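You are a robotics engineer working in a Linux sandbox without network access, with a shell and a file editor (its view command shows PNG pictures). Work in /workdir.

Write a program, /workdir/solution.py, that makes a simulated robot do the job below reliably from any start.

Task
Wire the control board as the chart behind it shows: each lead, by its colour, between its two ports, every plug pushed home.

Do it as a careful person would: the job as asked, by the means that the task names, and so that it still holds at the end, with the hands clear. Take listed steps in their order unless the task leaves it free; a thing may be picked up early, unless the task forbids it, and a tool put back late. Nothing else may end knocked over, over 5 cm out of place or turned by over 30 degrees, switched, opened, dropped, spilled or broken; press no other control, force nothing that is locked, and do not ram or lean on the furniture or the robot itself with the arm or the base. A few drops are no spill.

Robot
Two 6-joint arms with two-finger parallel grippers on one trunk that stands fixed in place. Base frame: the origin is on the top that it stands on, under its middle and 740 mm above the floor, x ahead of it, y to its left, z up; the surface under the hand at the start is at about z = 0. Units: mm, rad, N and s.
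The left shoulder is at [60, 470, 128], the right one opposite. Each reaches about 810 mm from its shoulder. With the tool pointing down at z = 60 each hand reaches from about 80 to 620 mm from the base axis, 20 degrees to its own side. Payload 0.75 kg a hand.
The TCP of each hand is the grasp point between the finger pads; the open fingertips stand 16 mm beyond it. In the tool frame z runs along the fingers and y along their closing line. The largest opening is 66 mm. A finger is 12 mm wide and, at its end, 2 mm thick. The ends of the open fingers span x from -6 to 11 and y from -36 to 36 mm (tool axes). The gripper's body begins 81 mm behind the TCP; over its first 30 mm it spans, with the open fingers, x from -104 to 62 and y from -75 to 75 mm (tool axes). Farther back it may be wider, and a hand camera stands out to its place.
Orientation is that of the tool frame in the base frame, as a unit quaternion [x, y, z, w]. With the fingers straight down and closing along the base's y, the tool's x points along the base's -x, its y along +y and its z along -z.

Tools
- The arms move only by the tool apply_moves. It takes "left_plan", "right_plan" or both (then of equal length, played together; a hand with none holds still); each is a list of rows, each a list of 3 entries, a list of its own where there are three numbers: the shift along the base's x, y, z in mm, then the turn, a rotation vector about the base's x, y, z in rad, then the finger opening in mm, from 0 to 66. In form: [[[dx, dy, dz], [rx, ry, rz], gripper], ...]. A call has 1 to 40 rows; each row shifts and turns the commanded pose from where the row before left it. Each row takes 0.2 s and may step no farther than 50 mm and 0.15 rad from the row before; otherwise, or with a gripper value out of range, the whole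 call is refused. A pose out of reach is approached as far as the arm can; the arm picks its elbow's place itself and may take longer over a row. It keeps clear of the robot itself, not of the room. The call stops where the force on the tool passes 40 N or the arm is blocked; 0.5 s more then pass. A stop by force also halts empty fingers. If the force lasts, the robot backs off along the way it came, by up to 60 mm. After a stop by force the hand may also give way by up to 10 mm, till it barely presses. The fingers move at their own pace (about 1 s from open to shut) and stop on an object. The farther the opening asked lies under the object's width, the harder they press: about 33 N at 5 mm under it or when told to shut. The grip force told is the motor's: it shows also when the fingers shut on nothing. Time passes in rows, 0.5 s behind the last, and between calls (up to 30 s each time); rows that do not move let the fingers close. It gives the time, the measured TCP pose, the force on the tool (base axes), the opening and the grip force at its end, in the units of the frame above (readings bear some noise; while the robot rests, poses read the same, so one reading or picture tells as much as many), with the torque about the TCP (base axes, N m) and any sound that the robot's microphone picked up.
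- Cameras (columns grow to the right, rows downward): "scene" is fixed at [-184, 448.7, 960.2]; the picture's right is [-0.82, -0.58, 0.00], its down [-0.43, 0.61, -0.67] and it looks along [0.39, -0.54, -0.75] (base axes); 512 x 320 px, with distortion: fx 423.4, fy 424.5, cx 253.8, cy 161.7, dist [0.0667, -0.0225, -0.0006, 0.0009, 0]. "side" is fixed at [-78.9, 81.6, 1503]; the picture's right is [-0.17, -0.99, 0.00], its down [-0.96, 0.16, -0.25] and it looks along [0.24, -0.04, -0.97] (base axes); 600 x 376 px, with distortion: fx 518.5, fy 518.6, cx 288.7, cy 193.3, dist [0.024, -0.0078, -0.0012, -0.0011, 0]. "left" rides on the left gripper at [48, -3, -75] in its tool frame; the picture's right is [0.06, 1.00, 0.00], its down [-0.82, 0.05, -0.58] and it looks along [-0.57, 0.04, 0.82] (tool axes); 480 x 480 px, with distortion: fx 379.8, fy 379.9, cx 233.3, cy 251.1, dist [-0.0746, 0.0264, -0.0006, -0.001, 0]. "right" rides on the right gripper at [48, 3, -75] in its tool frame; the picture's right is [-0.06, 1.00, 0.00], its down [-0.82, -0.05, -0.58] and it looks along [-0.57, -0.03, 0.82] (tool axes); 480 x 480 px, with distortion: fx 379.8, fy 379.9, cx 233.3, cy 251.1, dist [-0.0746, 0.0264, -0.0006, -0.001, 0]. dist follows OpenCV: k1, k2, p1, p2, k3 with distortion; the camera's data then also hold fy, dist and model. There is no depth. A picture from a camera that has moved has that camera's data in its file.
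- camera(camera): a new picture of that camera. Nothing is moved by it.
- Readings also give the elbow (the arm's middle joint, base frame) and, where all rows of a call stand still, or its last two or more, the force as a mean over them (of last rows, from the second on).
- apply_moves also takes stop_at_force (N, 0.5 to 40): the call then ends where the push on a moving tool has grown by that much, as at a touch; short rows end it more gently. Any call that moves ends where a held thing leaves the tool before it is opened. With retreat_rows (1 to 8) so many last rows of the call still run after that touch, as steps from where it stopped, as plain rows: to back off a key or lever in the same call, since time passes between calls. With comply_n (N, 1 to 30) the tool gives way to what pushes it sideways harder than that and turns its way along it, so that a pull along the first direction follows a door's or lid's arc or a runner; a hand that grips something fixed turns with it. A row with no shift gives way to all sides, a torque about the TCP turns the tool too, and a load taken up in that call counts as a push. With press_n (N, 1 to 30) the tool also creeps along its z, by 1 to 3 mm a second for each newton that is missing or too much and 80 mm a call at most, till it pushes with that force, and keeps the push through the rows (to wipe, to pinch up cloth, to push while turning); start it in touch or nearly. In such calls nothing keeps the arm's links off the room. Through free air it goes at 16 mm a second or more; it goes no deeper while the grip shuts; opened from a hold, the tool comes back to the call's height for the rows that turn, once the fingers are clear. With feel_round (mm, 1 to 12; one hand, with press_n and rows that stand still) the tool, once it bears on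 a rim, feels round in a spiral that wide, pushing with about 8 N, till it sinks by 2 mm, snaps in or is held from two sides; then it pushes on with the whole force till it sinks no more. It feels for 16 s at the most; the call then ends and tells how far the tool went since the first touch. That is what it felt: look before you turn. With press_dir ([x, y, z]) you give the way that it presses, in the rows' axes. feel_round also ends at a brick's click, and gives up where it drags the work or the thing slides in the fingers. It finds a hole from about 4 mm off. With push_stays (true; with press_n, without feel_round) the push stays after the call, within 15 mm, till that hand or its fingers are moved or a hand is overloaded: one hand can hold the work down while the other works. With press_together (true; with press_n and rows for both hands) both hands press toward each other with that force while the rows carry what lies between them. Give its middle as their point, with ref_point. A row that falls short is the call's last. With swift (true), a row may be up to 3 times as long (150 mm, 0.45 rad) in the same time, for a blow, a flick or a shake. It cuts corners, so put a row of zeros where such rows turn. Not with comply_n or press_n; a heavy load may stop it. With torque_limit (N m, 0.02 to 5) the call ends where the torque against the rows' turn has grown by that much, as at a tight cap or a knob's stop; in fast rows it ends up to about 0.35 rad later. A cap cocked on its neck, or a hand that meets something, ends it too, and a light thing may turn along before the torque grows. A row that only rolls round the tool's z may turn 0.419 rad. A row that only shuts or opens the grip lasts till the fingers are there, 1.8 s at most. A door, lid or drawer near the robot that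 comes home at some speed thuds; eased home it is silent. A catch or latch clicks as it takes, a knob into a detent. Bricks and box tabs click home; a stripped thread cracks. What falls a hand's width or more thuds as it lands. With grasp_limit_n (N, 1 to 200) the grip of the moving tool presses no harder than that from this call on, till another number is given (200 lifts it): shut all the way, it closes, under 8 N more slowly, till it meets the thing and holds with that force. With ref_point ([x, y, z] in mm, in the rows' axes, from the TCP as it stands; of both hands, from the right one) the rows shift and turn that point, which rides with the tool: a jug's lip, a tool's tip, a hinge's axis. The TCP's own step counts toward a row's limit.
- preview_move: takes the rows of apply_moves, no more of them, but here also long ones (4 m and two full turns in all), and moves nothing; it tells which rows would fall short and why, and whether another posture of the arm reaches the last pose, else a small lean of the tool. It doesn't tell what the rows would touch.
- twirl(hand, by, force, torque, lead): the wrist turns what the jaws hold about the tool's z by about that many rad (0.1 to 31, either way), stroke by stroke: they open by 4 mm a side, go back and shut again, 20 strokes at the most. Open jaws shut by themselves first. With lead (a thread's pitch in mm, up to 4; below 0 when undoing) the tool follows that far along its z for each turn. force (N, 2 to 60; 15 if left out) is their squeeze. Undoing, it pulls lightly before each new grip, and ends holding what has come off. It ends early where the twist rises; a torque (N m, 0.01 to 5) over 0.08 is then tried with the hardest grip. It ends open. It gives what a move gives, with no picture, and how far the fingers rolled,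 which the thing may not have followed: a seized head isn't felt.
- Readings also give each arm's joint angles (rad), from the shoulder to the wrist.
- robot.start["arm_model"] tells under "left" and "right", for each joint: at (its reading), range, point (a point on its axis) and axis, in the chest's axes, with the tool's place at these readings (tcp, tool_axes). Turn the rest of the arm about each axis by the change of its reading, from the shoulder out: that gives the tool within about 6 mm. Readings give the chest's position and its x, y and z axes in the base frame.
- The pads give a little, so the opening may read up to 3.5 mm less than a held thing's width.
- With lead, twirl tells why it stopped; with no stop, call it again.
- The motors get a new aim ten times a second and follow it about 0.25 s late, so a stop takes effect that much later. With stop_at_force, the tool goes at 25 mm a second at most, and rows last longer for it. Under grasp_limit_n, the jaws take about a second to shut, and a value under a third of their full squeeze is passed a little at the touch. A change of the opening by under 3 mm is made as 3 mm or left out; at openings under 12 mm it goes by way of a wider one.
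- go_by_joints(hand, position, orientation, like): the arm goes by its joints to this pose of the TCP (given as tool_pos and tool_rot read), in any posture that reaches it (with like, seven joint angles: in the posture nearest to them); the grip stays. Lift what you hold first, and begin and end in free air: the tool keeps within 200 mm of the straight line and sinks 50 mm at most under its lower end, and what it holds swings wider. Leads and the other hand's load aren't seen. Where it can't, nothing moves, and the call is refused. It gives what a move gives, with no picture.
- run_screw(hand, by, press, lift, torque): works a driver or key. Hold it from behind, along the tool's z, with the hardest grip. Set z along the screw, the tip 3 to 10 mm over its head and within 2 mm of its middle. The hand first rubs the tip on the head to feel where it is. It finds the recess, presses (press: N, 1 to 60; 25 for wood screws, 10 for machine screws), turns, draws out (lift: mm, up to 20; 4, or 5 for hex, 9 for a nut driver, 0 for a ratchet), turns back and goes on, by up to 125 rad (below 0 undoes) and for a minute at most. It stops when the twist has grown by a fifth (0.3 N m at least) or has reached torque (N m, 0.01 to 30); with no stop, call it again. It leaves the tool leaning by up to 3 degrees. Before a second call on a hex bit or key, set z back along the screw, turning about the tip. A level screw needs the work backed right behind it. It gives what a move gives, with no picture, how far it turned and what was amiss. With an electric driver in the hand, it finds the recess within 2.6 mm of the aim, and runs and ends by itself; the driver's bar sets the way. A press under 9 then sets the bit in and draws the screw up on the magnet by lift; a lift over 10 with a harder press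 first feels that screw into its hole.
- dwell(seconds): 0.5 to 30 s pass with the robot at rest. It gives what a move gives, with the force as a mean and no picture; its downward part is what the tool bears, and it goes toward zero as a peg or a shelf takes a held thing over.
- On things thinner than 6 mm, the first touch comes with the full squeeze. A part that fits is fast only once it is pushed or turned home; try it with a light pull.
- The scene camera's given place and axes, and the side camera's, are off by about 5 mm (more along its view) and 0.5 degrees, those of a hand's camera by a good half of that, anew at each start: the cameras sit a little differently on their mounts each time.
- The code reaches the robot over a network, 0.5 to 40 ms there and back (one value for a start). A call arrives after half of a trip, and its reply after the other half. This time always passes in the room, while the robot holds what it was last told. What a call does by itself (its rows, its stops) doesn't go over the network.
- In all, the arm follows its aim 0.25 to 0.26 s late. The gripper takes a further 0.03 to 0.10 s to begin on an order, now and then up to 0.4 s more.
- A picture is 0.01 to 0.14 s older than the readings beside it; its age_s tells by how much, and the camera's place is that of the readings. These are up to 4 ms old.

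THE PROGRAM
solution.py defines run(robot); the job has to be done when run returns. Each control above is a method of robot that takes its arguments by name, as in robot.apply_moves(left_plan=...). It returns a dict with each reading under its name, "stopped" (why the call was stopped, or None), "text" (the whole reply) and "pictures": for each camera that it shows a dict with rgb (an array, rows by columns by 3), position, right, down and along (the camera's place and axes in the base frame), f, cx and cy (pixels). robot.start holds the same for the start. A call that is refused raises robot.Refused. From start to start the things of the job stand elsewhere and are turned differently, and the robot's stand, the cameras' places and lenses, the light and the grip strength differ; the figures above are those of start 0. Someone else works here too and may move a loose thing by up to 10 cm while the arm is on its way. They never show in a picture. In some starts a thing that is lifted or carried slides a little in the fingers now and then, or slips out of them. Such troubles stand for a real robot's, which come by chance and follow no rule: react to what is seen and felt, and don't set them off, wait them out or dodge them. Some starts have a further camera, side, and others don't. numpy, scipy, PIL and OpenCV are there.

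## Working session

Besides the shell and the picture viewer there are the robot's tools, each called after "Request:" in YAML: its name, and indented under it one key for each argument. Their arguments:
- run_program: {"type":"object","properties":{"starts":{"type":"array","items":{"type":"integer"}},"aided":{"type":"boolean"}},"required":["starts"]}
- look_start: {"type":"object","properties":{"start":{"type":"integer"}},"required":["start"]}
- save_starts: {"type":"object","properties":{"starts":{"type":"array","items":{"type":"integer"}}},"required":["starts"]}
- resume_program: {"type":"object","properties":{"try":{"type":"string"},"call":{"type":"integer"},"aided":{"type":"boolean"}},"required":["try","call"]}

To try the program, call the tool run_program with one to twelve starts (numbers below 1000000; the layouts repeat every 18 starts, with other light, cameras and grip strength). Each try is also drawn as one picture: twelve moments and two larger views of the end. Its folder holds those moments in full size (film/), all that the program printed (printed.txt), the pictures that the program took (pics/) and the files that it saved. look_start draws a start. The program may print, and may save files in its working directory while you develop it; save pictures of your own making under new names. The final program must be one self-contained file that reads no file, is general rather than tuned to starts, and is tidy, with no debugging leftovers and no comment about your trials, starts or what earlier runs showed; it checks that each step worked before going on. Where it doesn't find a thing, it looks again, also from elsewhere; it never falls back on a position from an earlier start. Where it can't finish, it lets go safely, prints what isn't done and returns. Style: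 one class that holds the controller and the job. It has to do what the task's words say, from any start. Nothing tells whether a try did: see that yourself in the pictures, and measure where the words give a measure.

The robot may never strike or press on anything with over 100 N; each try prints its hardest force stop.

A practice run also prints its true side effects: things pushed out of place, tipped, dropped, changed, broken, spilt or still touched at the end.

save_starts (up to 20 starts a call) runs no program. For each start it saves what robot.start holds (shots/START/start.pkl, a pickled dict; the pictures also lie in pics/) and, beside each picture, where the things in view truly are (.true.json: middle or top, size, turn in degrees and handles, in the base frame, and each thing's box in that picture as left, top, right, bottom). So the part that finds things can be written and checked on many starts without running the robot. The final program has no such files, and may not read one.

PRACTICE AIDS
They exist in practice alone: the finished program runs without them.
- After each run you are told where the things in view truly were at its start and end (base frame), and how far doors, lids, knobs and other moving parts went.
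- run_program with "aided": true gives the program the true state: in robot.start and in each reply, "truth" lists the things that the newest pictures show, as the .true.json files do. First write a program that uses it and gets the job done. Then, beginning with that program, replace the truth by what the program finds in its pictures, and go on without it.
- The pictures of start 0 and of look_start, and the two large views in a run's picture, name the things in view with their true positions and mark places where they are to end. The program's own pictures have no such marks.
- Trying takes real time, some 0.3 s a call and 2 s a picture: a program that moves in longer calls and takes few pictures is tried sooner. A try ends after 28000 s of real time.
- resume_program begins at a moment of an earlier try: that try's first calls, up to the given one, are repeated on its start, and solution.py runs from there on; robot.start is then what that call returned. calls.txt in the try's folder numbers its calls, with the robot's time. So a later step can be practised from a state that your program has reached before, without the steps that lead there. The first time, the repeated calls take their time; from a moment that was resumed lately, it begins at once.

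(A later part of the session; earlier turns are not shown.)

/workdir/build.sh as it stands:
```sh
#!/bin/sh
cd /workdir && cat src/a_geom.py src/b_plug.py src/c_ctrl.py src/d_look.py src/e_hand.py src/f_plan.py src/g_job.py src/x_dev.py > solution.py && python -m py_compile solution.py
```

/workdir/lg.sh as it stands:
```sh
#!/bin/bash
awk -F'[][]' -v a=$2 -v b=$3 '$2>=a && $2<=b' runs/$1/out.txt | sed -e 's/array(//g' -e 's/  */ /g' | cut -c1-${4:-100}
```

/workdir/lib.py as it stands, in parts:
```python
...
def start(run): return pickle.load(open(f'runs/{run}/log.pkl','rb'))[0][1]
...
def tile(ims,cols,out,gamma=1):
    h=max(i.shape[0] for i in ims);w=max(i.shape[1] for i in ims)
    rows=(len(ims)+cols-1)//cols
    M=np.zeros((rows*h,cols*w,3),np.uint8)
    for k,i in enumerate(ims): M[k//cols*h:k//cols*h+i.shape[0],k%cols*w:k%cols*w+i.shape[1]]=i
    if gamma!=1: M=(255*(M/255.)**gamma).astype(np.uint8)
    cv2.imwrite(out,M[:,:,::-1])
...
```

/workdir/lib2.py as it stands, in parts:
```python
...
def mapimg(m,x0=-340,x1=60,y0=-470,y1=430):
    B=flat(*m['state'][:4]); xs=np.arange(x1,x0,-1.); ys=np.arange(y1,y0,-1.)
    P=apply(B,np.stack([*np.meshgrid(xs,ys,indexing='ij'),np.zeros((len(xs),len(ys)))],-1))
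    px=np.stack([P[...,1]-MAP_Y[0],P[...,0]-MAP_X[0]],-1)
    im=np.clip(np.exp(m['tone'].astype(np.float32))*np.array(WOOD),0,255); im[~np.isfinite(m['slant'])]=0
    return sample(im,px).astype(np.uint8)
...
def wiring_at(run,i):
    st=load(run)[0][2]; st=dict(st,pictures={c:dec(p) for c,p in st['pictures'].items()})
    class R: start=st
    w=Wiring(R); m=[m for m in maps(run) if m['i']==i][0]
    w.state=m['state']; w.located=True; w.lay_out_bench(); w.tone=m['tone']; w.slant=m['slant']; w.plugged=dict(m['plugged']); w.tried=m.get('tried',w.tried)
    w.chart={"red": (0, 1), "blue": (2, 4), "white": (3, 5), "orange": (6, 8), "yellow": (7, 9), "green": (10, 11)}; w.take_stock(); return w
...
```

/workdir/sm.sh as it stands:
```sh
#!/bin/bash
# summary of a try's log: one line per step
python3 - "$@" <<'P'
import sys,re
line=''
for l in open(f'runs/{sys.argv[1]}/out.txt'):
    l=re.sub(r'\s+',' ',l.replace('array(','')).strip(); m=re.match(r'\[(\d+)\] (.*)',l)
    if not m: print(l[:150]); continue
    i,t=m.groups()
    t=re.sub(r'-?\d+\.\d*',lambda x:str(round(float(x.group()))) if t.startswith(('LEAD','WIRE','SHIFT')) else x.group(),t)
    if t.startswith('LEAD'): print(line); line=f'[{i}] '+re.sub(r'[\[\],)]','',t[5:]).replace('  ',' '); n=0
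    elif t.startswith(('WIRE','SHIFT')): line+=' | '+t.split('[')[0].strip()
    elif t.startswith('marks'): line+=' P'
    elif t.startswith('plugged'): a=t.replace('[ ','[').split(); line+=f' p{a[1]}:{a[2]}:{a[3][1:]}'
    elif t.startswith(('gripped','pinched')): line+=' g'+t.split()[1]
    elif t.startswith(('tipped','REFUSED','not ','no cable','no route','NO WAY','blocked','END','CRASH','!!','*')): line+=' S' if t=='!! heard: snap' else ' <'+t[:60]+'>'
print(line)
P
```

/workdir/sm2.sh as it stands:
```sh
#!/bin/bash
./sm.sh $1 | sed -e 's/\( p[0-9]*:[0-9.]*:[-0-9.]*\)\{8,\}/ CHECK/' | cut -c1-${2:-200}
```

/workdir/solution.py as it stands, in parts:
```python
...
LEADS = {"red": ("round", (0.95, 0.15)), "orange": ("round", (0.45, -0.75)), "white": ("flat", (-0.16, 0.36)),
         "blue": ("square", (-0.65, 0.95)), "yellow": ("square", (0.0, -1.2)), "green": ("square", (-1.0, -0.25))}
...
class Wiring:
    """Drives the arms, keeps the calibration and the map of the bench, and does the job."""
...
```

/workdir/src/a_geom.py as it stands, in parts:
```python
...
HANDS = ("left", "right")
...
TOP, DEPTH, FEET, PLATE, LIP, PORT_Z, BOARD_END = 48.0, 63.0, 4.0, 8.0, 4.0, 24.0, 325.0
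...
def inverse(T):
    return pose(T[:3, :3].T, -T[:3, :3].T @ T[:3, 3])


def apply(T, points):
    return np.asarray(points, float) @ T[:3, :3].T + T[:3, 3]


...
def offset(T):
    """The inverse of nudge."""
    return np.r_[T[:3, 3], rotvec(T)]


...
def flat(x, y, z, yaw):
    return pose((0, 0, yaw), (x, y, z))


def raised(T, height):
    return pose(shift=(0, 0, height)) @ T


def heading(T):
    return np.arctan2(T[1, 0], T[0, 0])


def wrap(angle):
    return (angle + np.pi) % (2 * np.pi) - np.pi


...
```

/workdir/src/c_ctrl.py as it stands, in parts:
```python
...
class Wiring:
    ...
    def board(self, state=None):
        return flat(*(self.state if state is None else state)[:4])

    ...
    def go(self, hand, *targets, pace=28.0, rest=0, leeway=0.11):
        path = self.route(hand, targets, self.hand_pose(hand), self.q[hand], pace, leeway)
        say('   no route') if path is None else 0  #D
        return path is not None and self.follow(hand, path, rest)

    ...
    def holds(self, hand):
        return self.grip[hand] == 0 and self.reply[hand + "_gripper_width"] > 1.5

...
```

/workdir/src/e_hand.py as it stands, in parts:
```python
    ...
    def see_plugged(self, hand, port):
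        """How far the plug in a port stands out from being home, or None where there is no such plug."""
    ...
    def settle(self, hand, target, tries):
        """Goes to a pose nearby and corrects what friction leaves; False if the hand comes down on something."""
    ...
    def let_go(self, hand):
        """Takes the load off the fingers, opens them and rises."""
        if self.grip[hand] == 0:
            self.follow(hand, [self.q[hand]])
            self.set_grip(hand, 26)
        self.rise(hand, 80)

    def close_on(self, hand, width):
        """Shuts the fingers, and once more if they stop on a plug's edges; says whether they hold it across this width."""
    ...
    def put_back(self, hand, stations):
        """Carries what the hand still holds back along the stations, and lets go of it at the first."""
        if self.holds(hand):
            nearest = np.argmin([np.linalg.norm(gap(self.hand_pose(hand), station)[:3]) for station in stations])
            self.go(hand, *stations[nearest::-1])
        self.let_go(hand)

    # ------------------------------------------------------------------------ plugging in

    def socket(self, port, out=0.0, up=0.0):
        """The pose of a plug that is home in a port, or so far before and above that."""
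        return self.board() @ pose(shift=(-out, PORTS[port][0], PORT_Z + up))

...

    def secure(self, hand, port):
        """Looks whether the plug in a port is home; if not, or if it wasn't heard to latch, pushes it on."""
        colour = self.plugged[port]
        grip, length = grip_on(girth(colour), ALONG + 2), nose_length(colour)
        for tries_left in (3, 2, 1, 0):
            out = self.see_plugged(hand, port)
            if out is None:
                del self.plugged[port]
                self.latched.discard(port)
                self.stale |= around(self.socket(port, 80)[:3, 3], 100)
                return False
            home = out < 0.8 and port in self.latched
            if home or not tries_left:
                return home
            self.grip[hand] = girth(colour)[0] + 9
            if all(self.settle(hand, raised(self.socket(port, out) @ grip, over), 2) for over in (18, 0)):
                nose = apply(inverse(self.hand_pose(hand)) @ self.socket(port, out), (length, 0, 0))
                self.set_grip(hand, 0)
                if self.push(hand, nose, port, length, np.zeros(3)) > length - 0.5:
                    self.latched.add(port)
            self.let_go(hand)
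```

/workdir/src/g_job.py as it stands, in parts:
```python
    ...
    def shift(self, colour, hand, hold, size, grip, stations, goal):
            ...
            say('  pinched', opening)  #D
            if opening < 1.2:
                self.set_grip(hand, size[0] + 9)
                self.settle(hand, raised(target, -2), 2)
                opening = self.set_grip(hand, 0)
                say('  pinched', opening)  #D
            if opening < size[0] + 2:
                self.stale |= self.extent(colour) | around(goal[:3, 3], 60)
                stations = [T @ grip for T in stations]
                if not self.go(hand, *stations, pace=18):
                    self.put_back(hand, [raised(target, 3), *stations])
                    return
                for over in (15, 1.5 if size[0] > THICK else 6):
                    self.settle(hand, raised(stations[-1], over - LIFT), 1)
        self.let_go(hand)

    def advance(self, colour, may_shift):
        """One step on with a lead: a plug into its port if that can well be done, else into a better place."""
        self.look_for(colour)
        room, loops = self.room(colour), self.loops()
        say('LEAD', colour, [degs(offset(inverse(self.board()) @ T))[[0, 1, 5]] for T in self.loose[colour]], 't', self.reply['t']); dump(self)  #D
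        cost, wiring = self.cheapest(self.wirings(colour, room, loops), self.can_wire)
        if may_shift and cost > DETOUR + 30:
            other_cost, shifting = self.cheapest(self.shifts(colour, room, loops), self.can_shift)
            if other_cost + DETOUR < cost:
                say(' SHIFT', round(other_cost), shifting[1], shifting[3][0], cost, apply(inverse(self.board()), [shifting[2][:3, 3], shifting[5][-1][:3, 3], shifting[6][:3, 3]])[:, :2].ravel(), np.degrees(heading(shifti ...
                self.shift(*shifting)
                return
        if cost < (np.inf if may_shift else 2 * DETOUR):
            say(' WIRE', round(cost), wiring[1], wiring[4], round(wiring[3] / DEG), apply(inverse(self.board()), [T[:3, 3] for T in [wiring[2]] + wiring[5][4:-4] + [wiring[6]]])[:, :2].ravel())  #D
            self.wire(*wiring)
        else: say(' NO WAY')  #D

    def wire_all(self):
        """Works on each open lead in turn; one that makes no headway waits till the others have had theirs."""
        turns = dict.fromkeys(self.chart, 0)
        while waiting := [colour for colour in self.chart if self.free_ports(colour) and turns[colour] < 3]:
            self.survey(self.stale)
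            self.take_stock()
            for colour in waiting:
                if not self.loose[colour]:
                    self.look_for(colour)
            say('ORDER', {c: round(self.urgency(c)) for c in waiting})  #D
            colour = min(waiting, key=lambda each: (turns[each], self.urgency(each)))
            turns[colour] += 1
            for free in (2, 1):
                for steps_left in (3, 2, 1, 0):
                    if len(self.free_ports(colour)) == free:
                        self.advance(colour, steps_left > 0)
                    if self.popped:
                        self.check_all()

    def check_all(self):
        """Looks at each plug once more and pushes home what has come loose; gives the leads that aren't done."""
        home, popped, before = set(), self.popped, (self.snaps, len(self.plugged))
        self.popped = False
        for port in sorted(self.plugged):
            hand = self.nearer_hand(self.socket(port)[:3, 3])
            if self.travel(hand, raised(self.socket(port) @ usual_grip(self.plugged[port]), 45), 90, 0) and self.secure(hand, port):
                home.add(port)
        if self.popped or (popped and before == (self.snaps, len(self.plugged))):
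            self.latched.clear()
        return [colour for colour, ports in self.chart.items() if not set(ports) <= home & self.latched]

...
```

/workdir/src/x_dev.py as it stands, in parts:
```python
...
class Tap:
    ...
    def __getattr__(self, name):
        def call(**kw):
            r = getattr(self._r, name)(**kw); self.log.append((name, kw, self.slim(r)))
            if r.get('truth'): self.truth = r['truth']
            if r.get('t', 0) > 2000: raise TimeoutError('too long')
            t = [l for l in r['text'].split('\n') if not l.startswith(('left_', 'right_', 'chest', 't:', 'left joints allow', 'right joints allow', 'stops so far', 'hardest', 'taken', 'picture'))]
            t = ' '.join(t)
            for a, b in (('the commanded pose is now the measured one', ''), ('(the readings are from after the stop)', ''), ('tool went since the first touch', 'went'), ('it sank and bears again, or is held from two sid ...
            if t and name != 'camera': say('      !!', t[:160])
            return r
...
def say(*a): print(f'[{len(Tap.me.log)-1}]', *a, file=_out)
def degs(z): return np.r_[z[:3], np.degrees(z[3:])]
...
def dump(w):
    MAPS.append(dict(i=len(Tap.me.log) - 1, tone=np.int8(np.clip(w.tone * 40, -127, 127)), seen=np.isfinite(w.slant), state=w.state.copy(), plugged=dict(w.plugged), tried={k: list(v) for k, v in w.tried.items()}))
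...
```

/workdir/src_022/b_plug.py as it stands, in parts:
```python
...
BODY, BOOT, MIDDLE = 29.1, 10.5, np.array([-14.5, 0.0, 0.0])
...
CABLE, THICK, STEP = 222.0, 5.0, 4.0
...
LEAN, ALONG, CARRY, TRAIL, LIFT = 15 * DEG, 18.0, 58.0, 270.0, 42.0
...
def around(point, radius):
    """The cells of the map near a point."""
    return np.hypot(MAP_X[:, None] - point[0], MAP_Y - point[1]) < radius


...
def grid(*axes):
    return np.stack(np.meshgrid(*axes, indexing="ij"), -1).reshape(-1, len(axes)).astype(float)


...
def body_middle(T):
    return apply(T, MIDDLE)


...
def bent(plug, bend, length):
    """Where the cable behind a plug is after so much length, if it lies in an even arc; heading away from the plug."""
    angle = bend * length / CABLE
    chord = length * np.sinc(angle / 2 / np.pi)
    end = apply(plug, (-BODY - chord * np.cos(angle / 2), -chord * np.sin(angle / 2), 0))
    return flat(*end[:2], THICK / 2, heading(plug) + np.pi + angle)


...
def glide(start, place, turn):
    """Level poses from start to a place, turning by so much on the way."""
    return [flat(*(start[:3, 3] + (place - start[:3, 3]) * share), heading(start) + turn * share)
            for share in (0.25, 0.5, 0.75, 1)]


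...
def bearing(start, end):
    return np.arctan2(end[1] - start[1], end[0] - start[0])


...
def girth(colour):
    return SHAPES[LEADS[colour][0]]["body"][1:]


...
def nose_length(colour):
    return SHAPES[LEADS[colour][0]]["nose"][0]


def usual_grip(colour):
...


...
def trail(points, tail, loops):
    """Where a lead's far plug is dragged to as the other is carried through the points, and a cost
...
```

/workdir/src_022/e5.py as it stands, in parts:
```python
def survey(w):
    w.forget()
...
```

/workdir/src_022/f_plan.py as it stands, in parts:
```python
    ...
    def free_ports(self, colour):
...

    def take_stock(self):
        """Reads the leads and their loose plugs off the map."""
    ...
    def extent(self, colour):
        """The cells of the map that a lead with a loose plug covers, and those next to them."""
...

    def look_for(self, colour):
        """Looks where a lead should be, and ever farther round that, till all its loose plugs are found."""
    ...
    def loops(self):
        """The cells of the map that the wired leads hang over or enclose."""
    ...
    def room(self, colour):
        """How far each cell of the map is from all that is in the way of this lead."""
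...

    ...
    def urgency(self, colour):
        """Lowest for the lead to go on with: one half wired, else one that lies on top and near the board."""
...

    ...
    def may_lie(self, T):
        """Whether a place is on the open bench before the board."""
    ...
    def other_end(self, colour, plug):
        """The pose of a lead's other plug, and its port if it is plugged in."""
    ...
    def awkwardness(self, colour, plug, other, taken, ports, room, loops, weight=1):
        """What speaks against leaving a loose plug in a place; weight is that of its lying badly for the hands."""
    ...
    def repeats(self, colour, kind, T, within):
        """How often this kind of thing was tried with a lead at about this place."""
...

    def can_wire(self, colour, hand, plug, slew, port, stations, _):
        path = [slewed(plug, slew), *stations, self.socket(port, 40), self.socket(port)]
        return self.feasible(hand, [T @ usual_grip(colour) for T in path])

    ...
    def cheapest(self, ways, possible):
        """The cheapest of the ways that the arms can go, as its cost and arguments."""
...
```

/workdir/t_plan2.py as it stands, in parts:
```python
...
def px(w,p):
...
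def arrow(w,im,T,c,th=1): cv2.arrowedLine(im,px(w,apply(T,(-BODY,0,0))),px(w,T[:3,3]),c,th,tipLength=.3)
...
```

View /workdir/v/a.png

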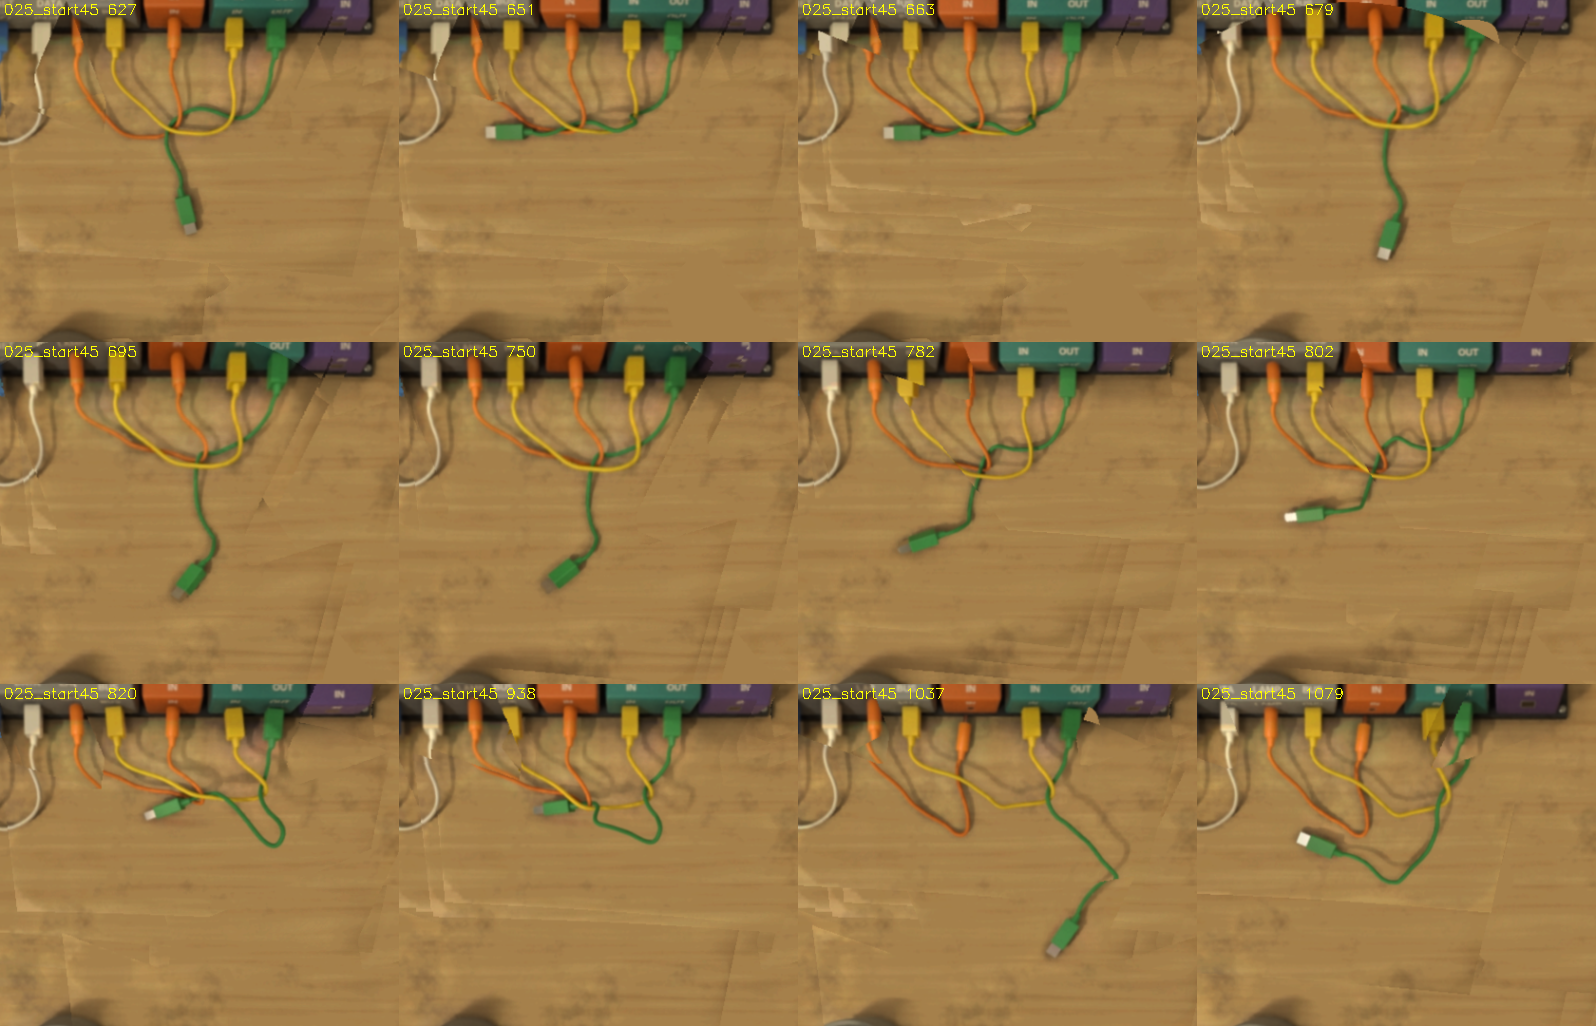

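```bash
cd /workdir && grep -l 'pop' runs/*/out.txt | while read f; do echo $f $(grep -c 'pop' $f) $(grep -B30 'pop' $f | grep 'LEAD' | tail -1 | cut -c1-40); done; ./lg.sh 025_start44 240 268 140 | grep -v crept; for s in 41 43 44 46 47 48 49 51 52 53; do echo $s $(grep -c SHIFT runs/025_start$s/out.txt) $(grep -c ' WIRE' runs/025_start$s/out.txt) $(grep -c 'NO WAY' runs/025_start$s/out.txt); done
```

```text
runs/009_start14/out.txt 3
runs/009_start17/out.txt 1
runs/015_start5/out.txt 1 [783] LEAD green [array([-210.3, -270.7,
runs/020_start25/out.txt 1 [1836] LEAD orange [array([-125.5, -144.
runs/023_start30/out.txt 1 [594] LEAD yellow [array([-168.8, -238.
runs/023_start32/out.txt 3 [1094] LEAD yellow [array([-51.6, 48.6,
runs/025_start45/out.txt 1 [938] LEAD green [array([-101.2, -90.9,
[240] push 4 [-0.8 0.3 0.2] [-8.2, -3.4, -7.3]
[241] push 8 [-0.5 0.3 0.7] [-12.4, -3.7, -8.4]
[244] held 1.04 [-0. -0.1 0.2 -0. -1.5 -0.1]
[247] marks 5
[256] push 4 [1.7 0. 0.2] [-10.9, -6.8, 6.9]
[257] push 8 [ 4.1 -0.3 0.5] [-21.3, -12.2, 5.8]
[258] push 12 [ 4.4 -0.2 0.3] [-28.2, -13.2, 6.1]
[259] push 16 [ 7.8 -0.4 -0.9] [-33.3, -16.5, 4.8]
[260] push 20 [ 8.1 -0.1 -1.3] [-33.0, -12.6, 3.3]
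[261] !! row 3 (right hand): FORCE at 40 N ; 
[261] push 24 [ 9.5 -0.1 -1.4] [0.8, -0.2, -2.1]
[266] plugged 6 1.0 [-3.9 -0.1 -0. -0.1 0.9 -0.9]
41 4 12 0
43 1 12 0
44 5 12 0
46 4 13 0
47 1 12 0
48 8 14 0
49 4 12 0
51 2 12 0
52 6 14 1
53 2 12 0
```

```bash
cd /workdir && for s in 41 43 44 46 47 48 49 51 52 53; do echo "-- $s"; ./sm2.sh 025_start$s 150 | grep -B1 -A1 'SHIFT\|NO WAY' | grep -v '^--' | cut -c1-130; done
```

```text
-- 41
[132] white -66 49 -89 -87 344 91 t 218 | WIRE 82 right 5 0 g14.9 P S p5:0.81:-0.1
[167] white -105 226 73 t 271 | SHIFT 68 right 5 inf g3.0
[185] white -152 188 79 t 315 | WIRE 58 left 3 0 g14.9 P S p3:0.98:0.1
[334] red -147 77 -95 t 521 | WIRE 62 left 1 0 g11.3 P P P S p1:0.92:1.
[391] green -138 -58 73 -198 -340 -107 t 586 | SHIFT 79 right 16 420 g14.9
[407] green -135 77 79 -178 -208 -101 t 624 | WIRE 50 right 11 0 g14.9 P P P S p11:1.0:0.7
[466] green -196 -113 109 t 692 | WIRE 49 right 10 0 g14.9 P S p10:0.89:-0.1
[502] blue -200 262 67 -301 -17 -113 t 752 | SHIFT 27 left 16 inf g14.9
[524] blue -102 134 1 -307 -30 -113 t 819 | WIRE 116 left 2 0 g14.9 P S p2:1.0:0.2
[558] blue -254 55 -143 t 866 | SHIFT 63 left 5 inf g2.4
[579] blue -122 3 -71 t 913 | WIRE 50 right 4 0 g14.9 P S CHECK <END t 1000.9 snaps 12 [0, 1, 2, 3, 4, 5, 6, 7, 8, 9, 10, 11]>
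-- 43
[169] white -94 26 -96 -66 322 84 t 276 | WIRE 52 right 5 0 g14.8 P S p5:0.8:0.3
[207] white -130 225 84 t 335 | SHIFT 57 left 5 inf g1.8
[226] white -106 219 78 t 377 | WIRE 52 left 3 0 g14.8 P S p3:1.0:0.2
-- 44
[67] white -65 80 -95 -53 374 85 t 133 | WIRE 102 left 3 0 g14.8 P P S p3:1.0:0.1
[117] white -56 37 -11 t 196 | SHIFT 78 left 5 inf g2.5
[136] white -131 -54 -83 t 241 | WIRE 59 right 5 0 g14.8 P S p5:0.79:0.2
[170] orange -84 -263 -83 -63 22 79 t 285 | WIRE 190 right 8 0 g11.2 P S p8:0.48:0.8
[205] orange -79 38 55 t 332 | SHIFT 64 right 5 inf g2.9 <blocked [0.5 0.9 5.9] [1.2, -2.6, 17.6]>
[220] orange -190 29 103 t 369 | WIRE 63 right 6 0 g11.2 P P <!! row 3 (right hand): FORCE at 40 N ;> p6:1.0:-3.9 S p6:0.98:0.2
[287] green -119 -330 -108 -137 -49 108 t 447 | WIRE 55 right 11 0 g14.8 P P S p11:1.0:0.6
[334] green -122 -57 103 t 504 | SHIFT 81 right 5 518 g2.9
[352] green -92 -76 67 t 535 | SHIFT 70 right 5 inf g2.5
[370] green -176 -84 109 t 568 | WIRE 57 right 10 0 g14.8 P S p10:0.87:0.6
[487] yellow -294 -288 -119 -180 -29 61 t 730 | WIRE 92 right 7 0 g14.8 P S p7:1.0:0.4
[520] yellow -249 -191 -143 t 770 | SHIFT 48 right 16 inf g14.8
[536] yellow -178 -224 -95 t 799 | WIRE 51 right 9 0 g14.8 P S p9:1.0:0.3
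-- 46
[137] white -41 -33 -90 -56 265 90 t 231 | WIRE 163 left 5 0
[143] white -41 -30 -90 -56 263 90 t 252 | SHIFT 38 right 16 209 g14.9
[163] white -58 -92 -90 -55 204 90 t 317 | WIRE 76 right 5 0 g14.8 P P S p5:0.79:0.4
[221] white -80 236 60 t 394 | SHIFT 60 left 5 inf g2.0
[239] white -171 211 102 t 436 | WIRE 60 left 3 0 g14.9 P S p3:0.98:0.1
[406] yellow -172 -190 -72 -275 76 108 t 666 | WIRE 90 right 9 0 g14.9 P S p9:1.0:0.1
[440] yellow -230 -30 120 t 709 | SHIFT 68 right 5 inf g2.2
[457] yellow -189 -3 102 t 745 | WIRE 61 right 7 0 g14.8 P S p7:1.0:0.4
[496] blue -309 211 108 -134 -26 -42 t 800 | WIRE 124 left 4 0 g14.8 P S p4:1.0:-0.2
[531] blue -270 158 144 t 852 | SHIFT 86 left 5 inf g2.6
[556] blue -188 242 102 t 907 | WIRE 57 left 2 0 g14.8 P S CHECK <END t 987.7 snaps 12 [0, 1, 2, 3, 4, 5, 6, 7, 8, 9, 10, 11]>
-- 47
[69] white -53 38 -95 -43 334 85 t 154 | WIRE 62 left 5 0 g14.9 P S p5:0.73:-0.2
[108] white -87 224 61 t 207 | SHIFT 68 left 5 inf g3.1
[126] white -176 186 91 t 243 | WIRE 55 left 3 0 g14.9 P P S p3:0.98:0.1
-- 48
[100] orange -107 -229 -78 t 170 | WIRE 50 right 8 0 g11.3 P p8:0.72:-4.2 S p8:0.52:0.8
[158] white -26 46 -78 -88 344 102 t 251 | SHIFT 29 left 16 301 g14.8
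[176] white -81 313 102 -22 19 -78 t 302 | SHIFT 28 left 16 274 g14.8
[192] white -78 288 102 -15 -4 -78 t 352 | SHIFT 28 left 16 301 g14.8
[211] white -69 264 102 -12 -12 -72 t 403 | WIRE 302 left 3 0 g14.8 P S p3:1.0:0.2
[247] white -9 -45 -24 t 462 | SHIFT 91 left 5 inf g2.8
[267] white -129 -41 -72 t 512 | WIRE 56 right 5 0 g14.8 P P S p5:0.79:-0.2
[323] red -134 332 84 -104 42 -78 t 584 | WIRE 155 left 0 0 g11.3 P S p0:0.98:1.
[354] red -105 55 -84 t 624 | SHIFT 65 left 5 635 g2.3
[372] red -159 101 -96 t 656 | WIRE 57 left 1 0 g11.4 P S p1:0.94:0.8
[540] yellow -224 -28 120 t 878 | WIRE 207 right 7 0 <not takeable False>
[544] yellow -222 -28 120 t 895 | SHIFT 42 right 16 311 g14.8
[560] yellow -185 -9 102 t 924 | WIRE 61 right 7 0 g14.8 P S p7:1.0:0.2
[597] blue -239 -62 -78 -296 225 96 t 975 | SHIFT 29 right 16 inf g14.8
[617] blue -303 236 96 -150 14 -24 t 1034 | WIRE 121 left 4 0 g14.8 P S p4:1.0:-0.
[651] blue -264 165 144 t 1078 | SHIFT 80 left 5 inf g2.6
[670] blue -174 237 96 t 1114 | WIRE 55 left 2 0 g14.8 P S CHECK <END t 1194.6 snaps 12 [0, 1, 2, 3, 4, 5, 6, 7, 8, 9, 10, 11]>
-- 49

[68] orange -32 9 90 -26 -284 -90 t 138 | SHIFT 56 right 13 inf g11.2
[85] orange -58 -34 72 -16 -306 -60 t 180 | WIRE 81 right 6 0 g11.2 P S p6:1.0:0.6
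[116] orange -82 -231 -72 t 219 | SHIFT 70 right 5 inf g2.2
[134] orange -116 -209 -78 t 257 | WIRE 50 right 8 0 g11.4 P S p8:0.51:1.3
[176] green -71 -337 -84 -124 -52 108 t 324 | WIRE 113 right 11 0 g14.8 P S p11:1.0:0.7
[224] green -126 -58 108 t 396 | SHIFT 74 right 5 inf g2.6
[240] green -170 -88 108 t 429 | WIRE 57 right 10 0 g14.8 P S p10:0.87:0.4
[275] white -92 13 -96 -78 308 84 t 476 | WIRE 79 left 5 0 g14.8 P S p5:0.83:0.
[309] white -114 229 72 t 528 | SHIFT 73 left 5 inf g2.6
[327] white -106 217 72 t 568 | WIRE 53 left 3 0 g14.8 P S p3:1.0:0.2
-- 51
[135] white -76 18 -90 -94 313 90 t 238 | WIRE 90 left 5 0 g14.9 P S p5:0.82:0.3
[169] white -112 228 78 t 284 | SHIFT 69 left 5 inf g3.1
[187] white -98 218 72 t 323 | WIRE 52 left 3 0 g14.9 P S p3:1.0:0.1
[289] green -144 -342 -96 -118 -47 84 t 460 | WIRE 122 right 11 0 g14.9 P S p11:0.95:0.6
[323] green -115 -66 78 t 506 | SHIFT 62 right 5 inf g2.7
[341] green -157 -80 102 t 538 | WIRE 55 right 10 0 g14.9 P S p10:0.89:-0.3
-- 52
[149] red -102 307 96 -56 21 -84 t 244 | WIRE 250 left 0 0 g11.3 P S p0:0.91:0.6
[184] red -69 71 -66 t 312 | SHIFT 66 left 5 inf g2.7
[204] red -136 93 -84 t 355 | WIRE 60 left 1 0 g11.3 P S p1:0.87:0.6
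[238] orange -101 -222 -96 -85 70 84 t 399 | WIRE 308 right 8 0 <not takeable False>
[242] orange -101 -221 -96 -86 70 84 t 421 | SHIFT 131 right 13 382 g11.3
[259] orange -87 11 90 -72 -280 -90 t 459 | WIRE 87 right 6 0 g11.3 P S p6:1.0:0.3
[291] orange -104 -237 -84 t 499 | SHIFT 75 right 5 inf g2.3
[307] orange -181 -177 -96 t 528 | SHIFT 204 right 5 inf g2.2
[321] orange -124 -209 -78 t 552 | SHIFT 62 right 5 inf g2.0
[337] orange -180 -184 -96 t 584 <NO WAY>
[339] green -104 -352 -90 -119 -60 90 t 589 | WIRE 48 right 11 0 g14.9 P S p11:1.0:0.6
[501] blue -231 314 96 -230 21 -96 t 823 | WIRE 91 left 2 -12 g14.9 P S p2:1.0:0.
[541] blue -226 22 -132 t 879 | SHIFT 43 left 16 inf g14.9
[561] blue -171 21 -90 t 923 | WIRE 57 right 4 0 g14.9 P P P S p4:1.0:0.4
-- 53
[66] green -39 -336 -96 -27 -44 84 t 126 | WIRE 93 right 11 12 g14.8 P S p11:1.0:0.8
[101] green -46 -90 48 t 170 | SHIFT 68 right 5 inf g2.5
[117] green -133 -89 84 t 201 | WIRE 51 right 10 0 g14.8 P P S p10:0.87:0.5
[165] white -48 318 84 -61 20 -96 t 259 | WIRE 83 left 5 0 g14.8 P P S p5:0.9:0.1
[210] white -86 223 66 t 319 | SHIFT 76 left 5 inf g2.8
[229] white -162 206 90 t 361 | WIRE 57 left 3 0 g14.8 P S p3:1.0:0.1
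```

```bash
cd /workdir && cp -r src src_025 && python - <<'EOF'
import re
p='src/f_plan.py'; s=open(p).read()
s=s.replace('''    def can_wire(self''','''    def tows(self, colour, port, room, loops):
        """Ways to tow a half-wired lead onto the open bench by its wired plug, as costs and the arguments of unplug()."""
        hold, size = self.socket(port), girth(colour)
        tail = body_middle((self.loose[colour] or [bent(hold, 0, CABLE + BODY)])[0])
        out = [self.socket(port, nose_length(colour) + 35, up) for up in (0, CARRY - PORT_Z)]
        for place in apply(self.board(), grid(np.arange(-290, -120, 40), np.arange(-300, 301, 40), [size[1] / 2])):
            dragged, tangle = trail([out[1][:3, 3], place], tail, loops)
            way = bearing(dragged, place)
            goal, other = flat(*place, way), flat(*dragged[:2], place[2], way + np.pi)
            if np.linalg.norm(place - tail) < TRAIL or not self.may_lie(goal):
                continue
            cost = tangle + max(100 - np.linalg.norm(dragged - tail), 0) + 40 * self.repeats(colour, "goal", goal, 50)
            cost += sum(self.awkwardness(colour, *ends, None, self.chart[colour], room, loops) for ends in ((goal, other), (other, goal)))
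            stations = out + glide(out[1], raised(goal, LIFT)[:3, 3], wrap(way - heading(hold)))
            for hand in HANDS:
                yield cost, (colour, hand, hold, size, usual_grip(colour), stations, goal)

    def can_wire(self''')
open(p,'w').write(s)
EOF
cat > t_tow.py <<'EOF'
from t_plan2 import *
ims=[]
for a in sys.argv[1:]:
    run,i,col=a.split(':'); w=wiring_at(run,int(i)); m=dict(state=w.state,tone=w.tone,slant=w.slant); im=mapimg(m).copy(); t=time.time()
    port=[p for p in w.chart[col] if p in w.plugged][0]; loops=w.loops()
    c,b=w.cheapest(w.tows(col,port,w.room(col),loops),w.can_shift)
    if b:
        _,hand,hold,size,g,st,goal=b
        cv2.polylines(im,[np.int32([px(w,T[:3,3]) for T in st])],False,(255,0,0),2); arrow(w,im,goal,(255,0,0),2)
        tail=body_middle((w.loose[col] or [bent(hold,0,CABLE+BODY)])[0]); d,_=trail([st[1][:3,3],goal[:3,3]],tail,loops); cv2.circle(im,px(w,d),6,(255,255,255),2)
    print(a,round(c) if b else c,b and b[1],round(time.time()-t,1)); cv2.putText(im,a,(5,20),0,.6,(255,255,255),2); ims.append(cv2.resize(im,None,fx=.6,fy=.6,interpolation=cv2.INTER_AREA))
tile(ims,3,'v/a.png')
EOF
python t_tow.py 025_start50:200:white 025_start50:315:red 025_start50:482:red 025_start50:482:white 025_start45:294:green 025_start45:250:green 025_start45:627:green 025_start45:1079:orange 025_start52:337:orange
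```

```text
025_start50:200:white 38 right 3.6
025_start50:315:red inf None 1.7
025_start50:482:red inf None 1.6
025_start50:482:white 95 left 3.4
025_start45:294:green 137 right 2.6
025_start45:250:green 50 right 3.0
025_start45:627:green inf None 1.6
025_start45:1079:orange 98 right 3.8
025_start52:337:orange 57 right 2.3
```

View /workdir/v/a.png

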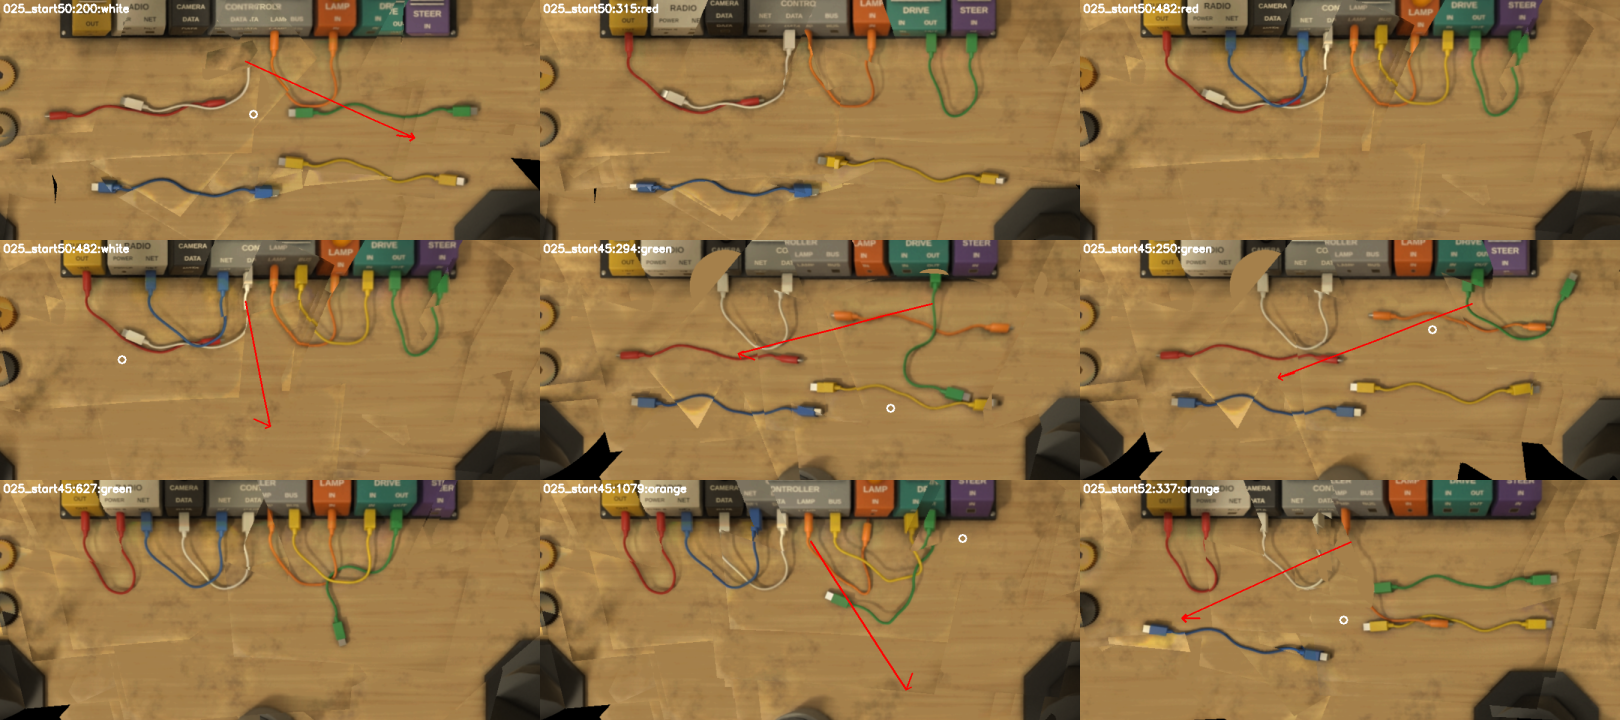

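```bash
cd /workdir && python - <<'EOF'
p='src/f_plan.py'; s=open(p).read()
old=s[s.index("        for place in apply(self.board(), grid(np.arange(-290"):s.index("            cost += sum(self.awk")]
new='''        for place in apply(self.board(), grid(np.arange(-290, -120, 40), np.arange(-360, 361, 40), [size[1] / 2])):
            span, way = np.linalg.norm(place - tail), bearing(tail, place)
            dragged, tangle = trail([place, place], tail, loops)
            goal, other = flat(*place, way), flat(*(dragged if span > TRAIL else tail), way + np.pi)
            if span < CABLE or not self.may_lie(goal):
                continue
            cost = tangle + max(TRAIL + 100 - span, 0) + 40 * self.repeats(colour, "goal", goal, 50)
'''
s=s.replace(old,new); open(p,'w').write(s)

p='src/g_job.py'; s=open(p).read()
old=s[s.index("                stations = [T @ grip for T in stations]\n                if not self.go(hand, *stations, pace=18)"):s.index("    def advance(")]
new='''                self.lay_down(hand, [T @ grip for T in stations], raised(target, 3), 1.5 if size[0] > THICK else 6)
        self.let_go(hand)

    def unplug(self, colour, hand, hold, size, grip, stations, goal):
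        """Draws the wired plug of a half-wired lead out again, and lays the lead down elsewhere."""
        port = self.other_end(colour, None)[1]
        self.tried[colour].append(("goal", goal))
        if self.see_plugged(hand, port) is None:
            self.strike(port)
            return
        self.grip[hand] = size[0] + 9
        if all(self.settle(hand, raised(hold @ grip, over), 2) for over in (18, 0)) and self.close_on(hand, size[0]):
            self.latched.discard(port)
            drawn = self.go(hand, stations[0] @ grip, pace=6, rest=1)
            say('  drawn', drawn, self.reply[hand + '_gripper_width'])  #D
            if drawn and self.holds(hand):
                self.popped = False
                self.strike(port)
                self.stale |= self.extent(colour) | around(goal[:3, 3], 60)
                self.lay_down(hand, [T @ grip for T in stations[1:]], stations[1] @ grip, 1.5)
        self.let_go(hand)

'''
s=s.replace(old,new)
old=s[s.index("    def wire_all(self):"):s.index("    def check_all(self):")]
new='''    def work_on(self, colour):
        """Wires one lead. If it gets stuck halfway, it is taken out again, lest other leads be wired across it."""
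        for free, steps in ((2, 4), (1, 5)):
            for step in range(1, steps + 1):
                if len(self.free_ports(colour)) == free:
                    self.advance(colour, step < steps)
                if self.popped:
                    self.check_all()
        if len(self.free_ports(colour)) == 1:
            self.look_for(colour)
            _, towing = self.cheapest(self.tows(colour, self.room(colour), self.loops()), self.can_shift)
            say('LEAD', colour, [degs(offset(inverse(self.board()) @ T))[[0, 1, 5]] for T in self.loose[colour]], 't', self.reply['t']); dump(self)  #D
            say(' SHIFT', round(min(_, 9999)), towing and towing[1], 'UNPLUG', towing and apply(inverse(self.board()), towing[6][:3, 3])[:2])  #D
            if towing is not None:
                self.unplug(*towing)

    def wire_all(self):
        """Works on each open lead in turn; one that makes no headway waits till the others have had theirs."""
        turns = dict.fromkeys(self.chart, 0)
        while waiting := [colour for colour in self.chart if self.free_ports(colour) and turns[colour] < 3]:
            self.survey(self.stale)
            self.take_stock()
            for colour in waiting:
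                if not self.loose[colour]:
                    self.look_for(colour)
            say('ORDER', {c: round(self.urgency(c)) for c in waiting})  #D
            colour = min(waiting, key=lambda each: (turns[each], self.urgency(each)))
            turns[colour] += 1
            self.work_on(colour)

'''
s=s.replace(old,new); open(p,'w').write(s)

p='src/f_plan.py'; s=open(p).read()
s=s.replace("def tows(self, colour, port, room, loops):","def tows(self, colour, room, loops):")
s=s.replace("        hold, size = self.socket(port), girth(colour)\n","        (hold, port), size = self.other_end(colour, None), girth(colour)\n")
open(p,'w').write(s)

p='src/e_hand.py'; s=open(p).read()
s=s.replace('''                del self.plugged[port]
                self.latched.discard(port)
                self.stale |= around(self.socket(port, 80)[:3, 3], 100)
                return False
''','''                self.strike(port)
                return False
''')
s=s.replace('''    def secure(self, hand, port):''','''    def strike(self, port):
        """Notes that a port is empty again."""
        del self.plugged[port]
        self.latched.discard(port)
        self.stale |= around(self.socket(port, 80)[:3, 3], 100)

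    def secure(self, hand, port):''')
s=s.replace('''    # ------------------------------------------------------------------------ plugging in
''','''    def lay_down(self, hand, stations, start, lowest):
        """Carries what the hand holds through the stations and lowers it; back to the start if it is caught on the way."""
        if not self.go(hand, *stations, pace=18):
            self.put_back(hand, [start, *stations])
            return
        for over in (15, lowest):
            self.settle(hand, raised(stations[-1], over - LIFT), 1)

    # ------------------------------------------------------------------------ plugging in
''')
open(p,'w').write(s)
EOF
sed -i 's/w.tows(col,port,/w.tows(col,/; s/d,_=trail(\[st\[1\]\[:3,3\],goal/d,_=trail([goal[:3,3],goal/' t_tow.py
python t_tow.py 025_start50:200:white 025_start50:315:red 025_start50:482:red 025_start50:482:white 025_start45:294:green 025_start45:250:green 025_start45:627:green 025_start45:1079:orange 025_start52:337:orange; cat src/e13.py; sed -n '/def shift/,/def unplug/p' src/g_job.py
```

```text
025_start50:200:white 39 right 4.8
025_start50:315:red 150 left 4.2
025_start50:482:red 315 left 4.6
025_start50:482:white 38 right 4.8
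025_start45:294:green 128 right 3.8
025_start45:250:green 54 right 5.2
025_start45:627:green 175 right 3.5
025_start45:1079:orange 238 left 6.0
025_start52:337:orange 61 right 3.0


def run(robot):
    import gzip, traceback
    name, idx, colour = {1187: ('020_start29', 723, 'white'), 1909: ('023_start32', 1220, 'yellow')}[int(robot.start['t'] - 0.3)]
    L = _pickle.load(open(f'/workdir/runs/{name}/log.pkl', 'rb')); m = [m for m in _pickle.load(gzip.open(f'/workdir/runs/{name}/maps.pkl.gz')) if m['i'] == idx][0]
    tap = Tap(robot); now = tap.start; tap.start = L[0][2]; t0 = now['t']
    try:
        w = Wiring(tap); w.reply = now; w.state = m['state']; w.located = True; w.doubt *= 0.02
        for h in HANDS:
            n = [r['note'] for c, k, r in L[:idx + 1] if c == 'camera' and k['camera'] == h][-1]
            w.mount[h] = n['mount']; w.q[h] = w.joints(h); w.aim[h] = n['aim'] if h == L[idx][1]['camera'] else w.q[h].copy(); w.grip[h] = round(now[h + '_gripper_width'])
        w.chart = dict(red=[0, 1], blue=[2, 4], white=[3, 5], orange=[6, 8], yellow=[7, 9], green=[10, 11]); w.plugged = dict(m['plugged']); w.latched = set(w.plugged)
        w.lay_out_bench(); w.tone = (m['tone'] / np.float32(40)).astype(np.float32); w.slant = np.where(m['seen'], 0.5, np.inf); w.take_stock()
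        for k in range(6):
            if w.free_ports(colour) and w.reply['t'] < t0 + 250: w.advance(colour, True)
        say('END')
    except Exception as e:
        say('CRASH', repr(e), ' '.join(f'{f.name}:{f.lineno}' for f in traceback.extract_tb(e.__traceback__)))
    tap.save()
    with gzip.open('maps.pkl.gz', 'wb', 1) as f: _pickle.dump(MAPS, f)
    def shift(self, colour, hand, hold, size, grip, stations, goal):
        """Takes a lead by a plug or by its cable, and lays that end down elsewhere."""
        self.tried[colour] += [("shift", hold @ grip), ("goal", goal)]
        if self.hover(hand, hold @ grip) is None:
            return
        self.take_stock()
        across = np.arange(-size[0] / 2 - 8, size[0] / 2 + 8.1, 0.5)
        profile = read_map(self.likes[colour], apply(hold, grid((-4, 0, 4), across, [0]))).reshape(3, -1).mean(0)
        target = hold @ pose(shift=(0, profile @ across / max(profile.sum(), 1), 0)) @ grip
        if profile.sum() < size[0] or finger_room(self.room(colour), target, size[0]) < 2.5:
            say('  no cable', profile.sum())  #D
            return
        self.grip[hand] = size[0] + 9
        if all(self.settle(hand, raised(target, over), tries) for over, tries in ((18, 1), (7, 1), (0, 3))):
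            opening = self.set_grip(hand, 0)
            say('  pinched', opening)  #D
            if opening < 1.2:
                self.set_grip(hand, size[0] + 9)
                self.settle(hand, raised(target, -2), 2)
                opening = self.set_grip(hand, 0)
                say('  pinched', opening)  #D
            if opening < size[0] + 2:
                self.stale |= self.extent(colour) | around(goal[:3, 3], 60)
                self.lay_down(hand, [T @ grip for T in stations], raised(target, 3), 1.5 if size[0] > THICK else 6)
        self.let_go(hand)

    def unplug(self, colour, hand, hold, size, grip, stations, goal):
```

```bash
cd /workdir && sed -i 's/> 2000: raise/> 2600: raise/' src/x_dev.py && cat > src/e14.py <<'EOF'


_advance, _unplug = Wiring.advance, Wiring.unplug
FORCED = {}
def _advance2(self, colour, may_shift):
    if not FORCED:
        k = int(self.robot.start['right_tool_pos'][0] * 10)
        FORCED.update({c: (i + k) % 2 == 0 for i, c in enumerate(LEADS)})
    if FORCED[colour] and len(self.free_ports(colour)) == 1: return
    _advance(self, colour, may_shift)
def _unplug2(self, colour, *a):
    FORCED[colour] = False; _unplug(self, colour, *a)
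Wiring.advance, Wiring.unplug = _advance2, _unplug2
EOF
./build.sh && cat src/e14.py >> solution.py && python -c "import solution" && rm -f out.txt; cat sm.sh
```

```text
#!/bin/bash
# summary of a try's log: one line per step
python3 - "$@" <<'P'
import sys,re
line=''
for l in open(f'runs/{sys.argv[1]}/out.txt'):
    l=re.sub(r'\s+',' ',l.replace('array(','')).strip(); m=re.match(r'\[(\d+)\] (.*)',l)
    if not m: print(l[:150]); continue
    i,t=m.groups()
    t=re.sub(r'-?\d+\.\d*',lambda x:str(round(float(x.group()))) if t.startswith(('LEAD','WIRE','SHIFT')) else x.group(),t)
    if t.startswith('LEAD'): print(line); line=f'[{i}] '+re.sub(r'[\[\],)]','',t[5:]).replace('  ',' '); n=0
    elif t.startswith(('WIRE','SHIFT')): line+=' | '+t.split('[')[0].strip()
    elif t.startswith('marks'): line+=' P'
    elif t.startswith('plugged'): a=t.replace('[ ','[').split(); line+=f' p{a[1]}:{a[2]}:{a[3][1:]}'
    elif t.startswith(('gripped','pinched')): line+=' g'+t.split()[1]
    elif t.startswith(('tipped','REFUSED','not ','no cable','no route','NO WAY','blocked','END','CRASH','!!','*')): line+=' S' if t=='!! heard: snap' else ' <'+t[:60]+'>'
print(line)
P
```

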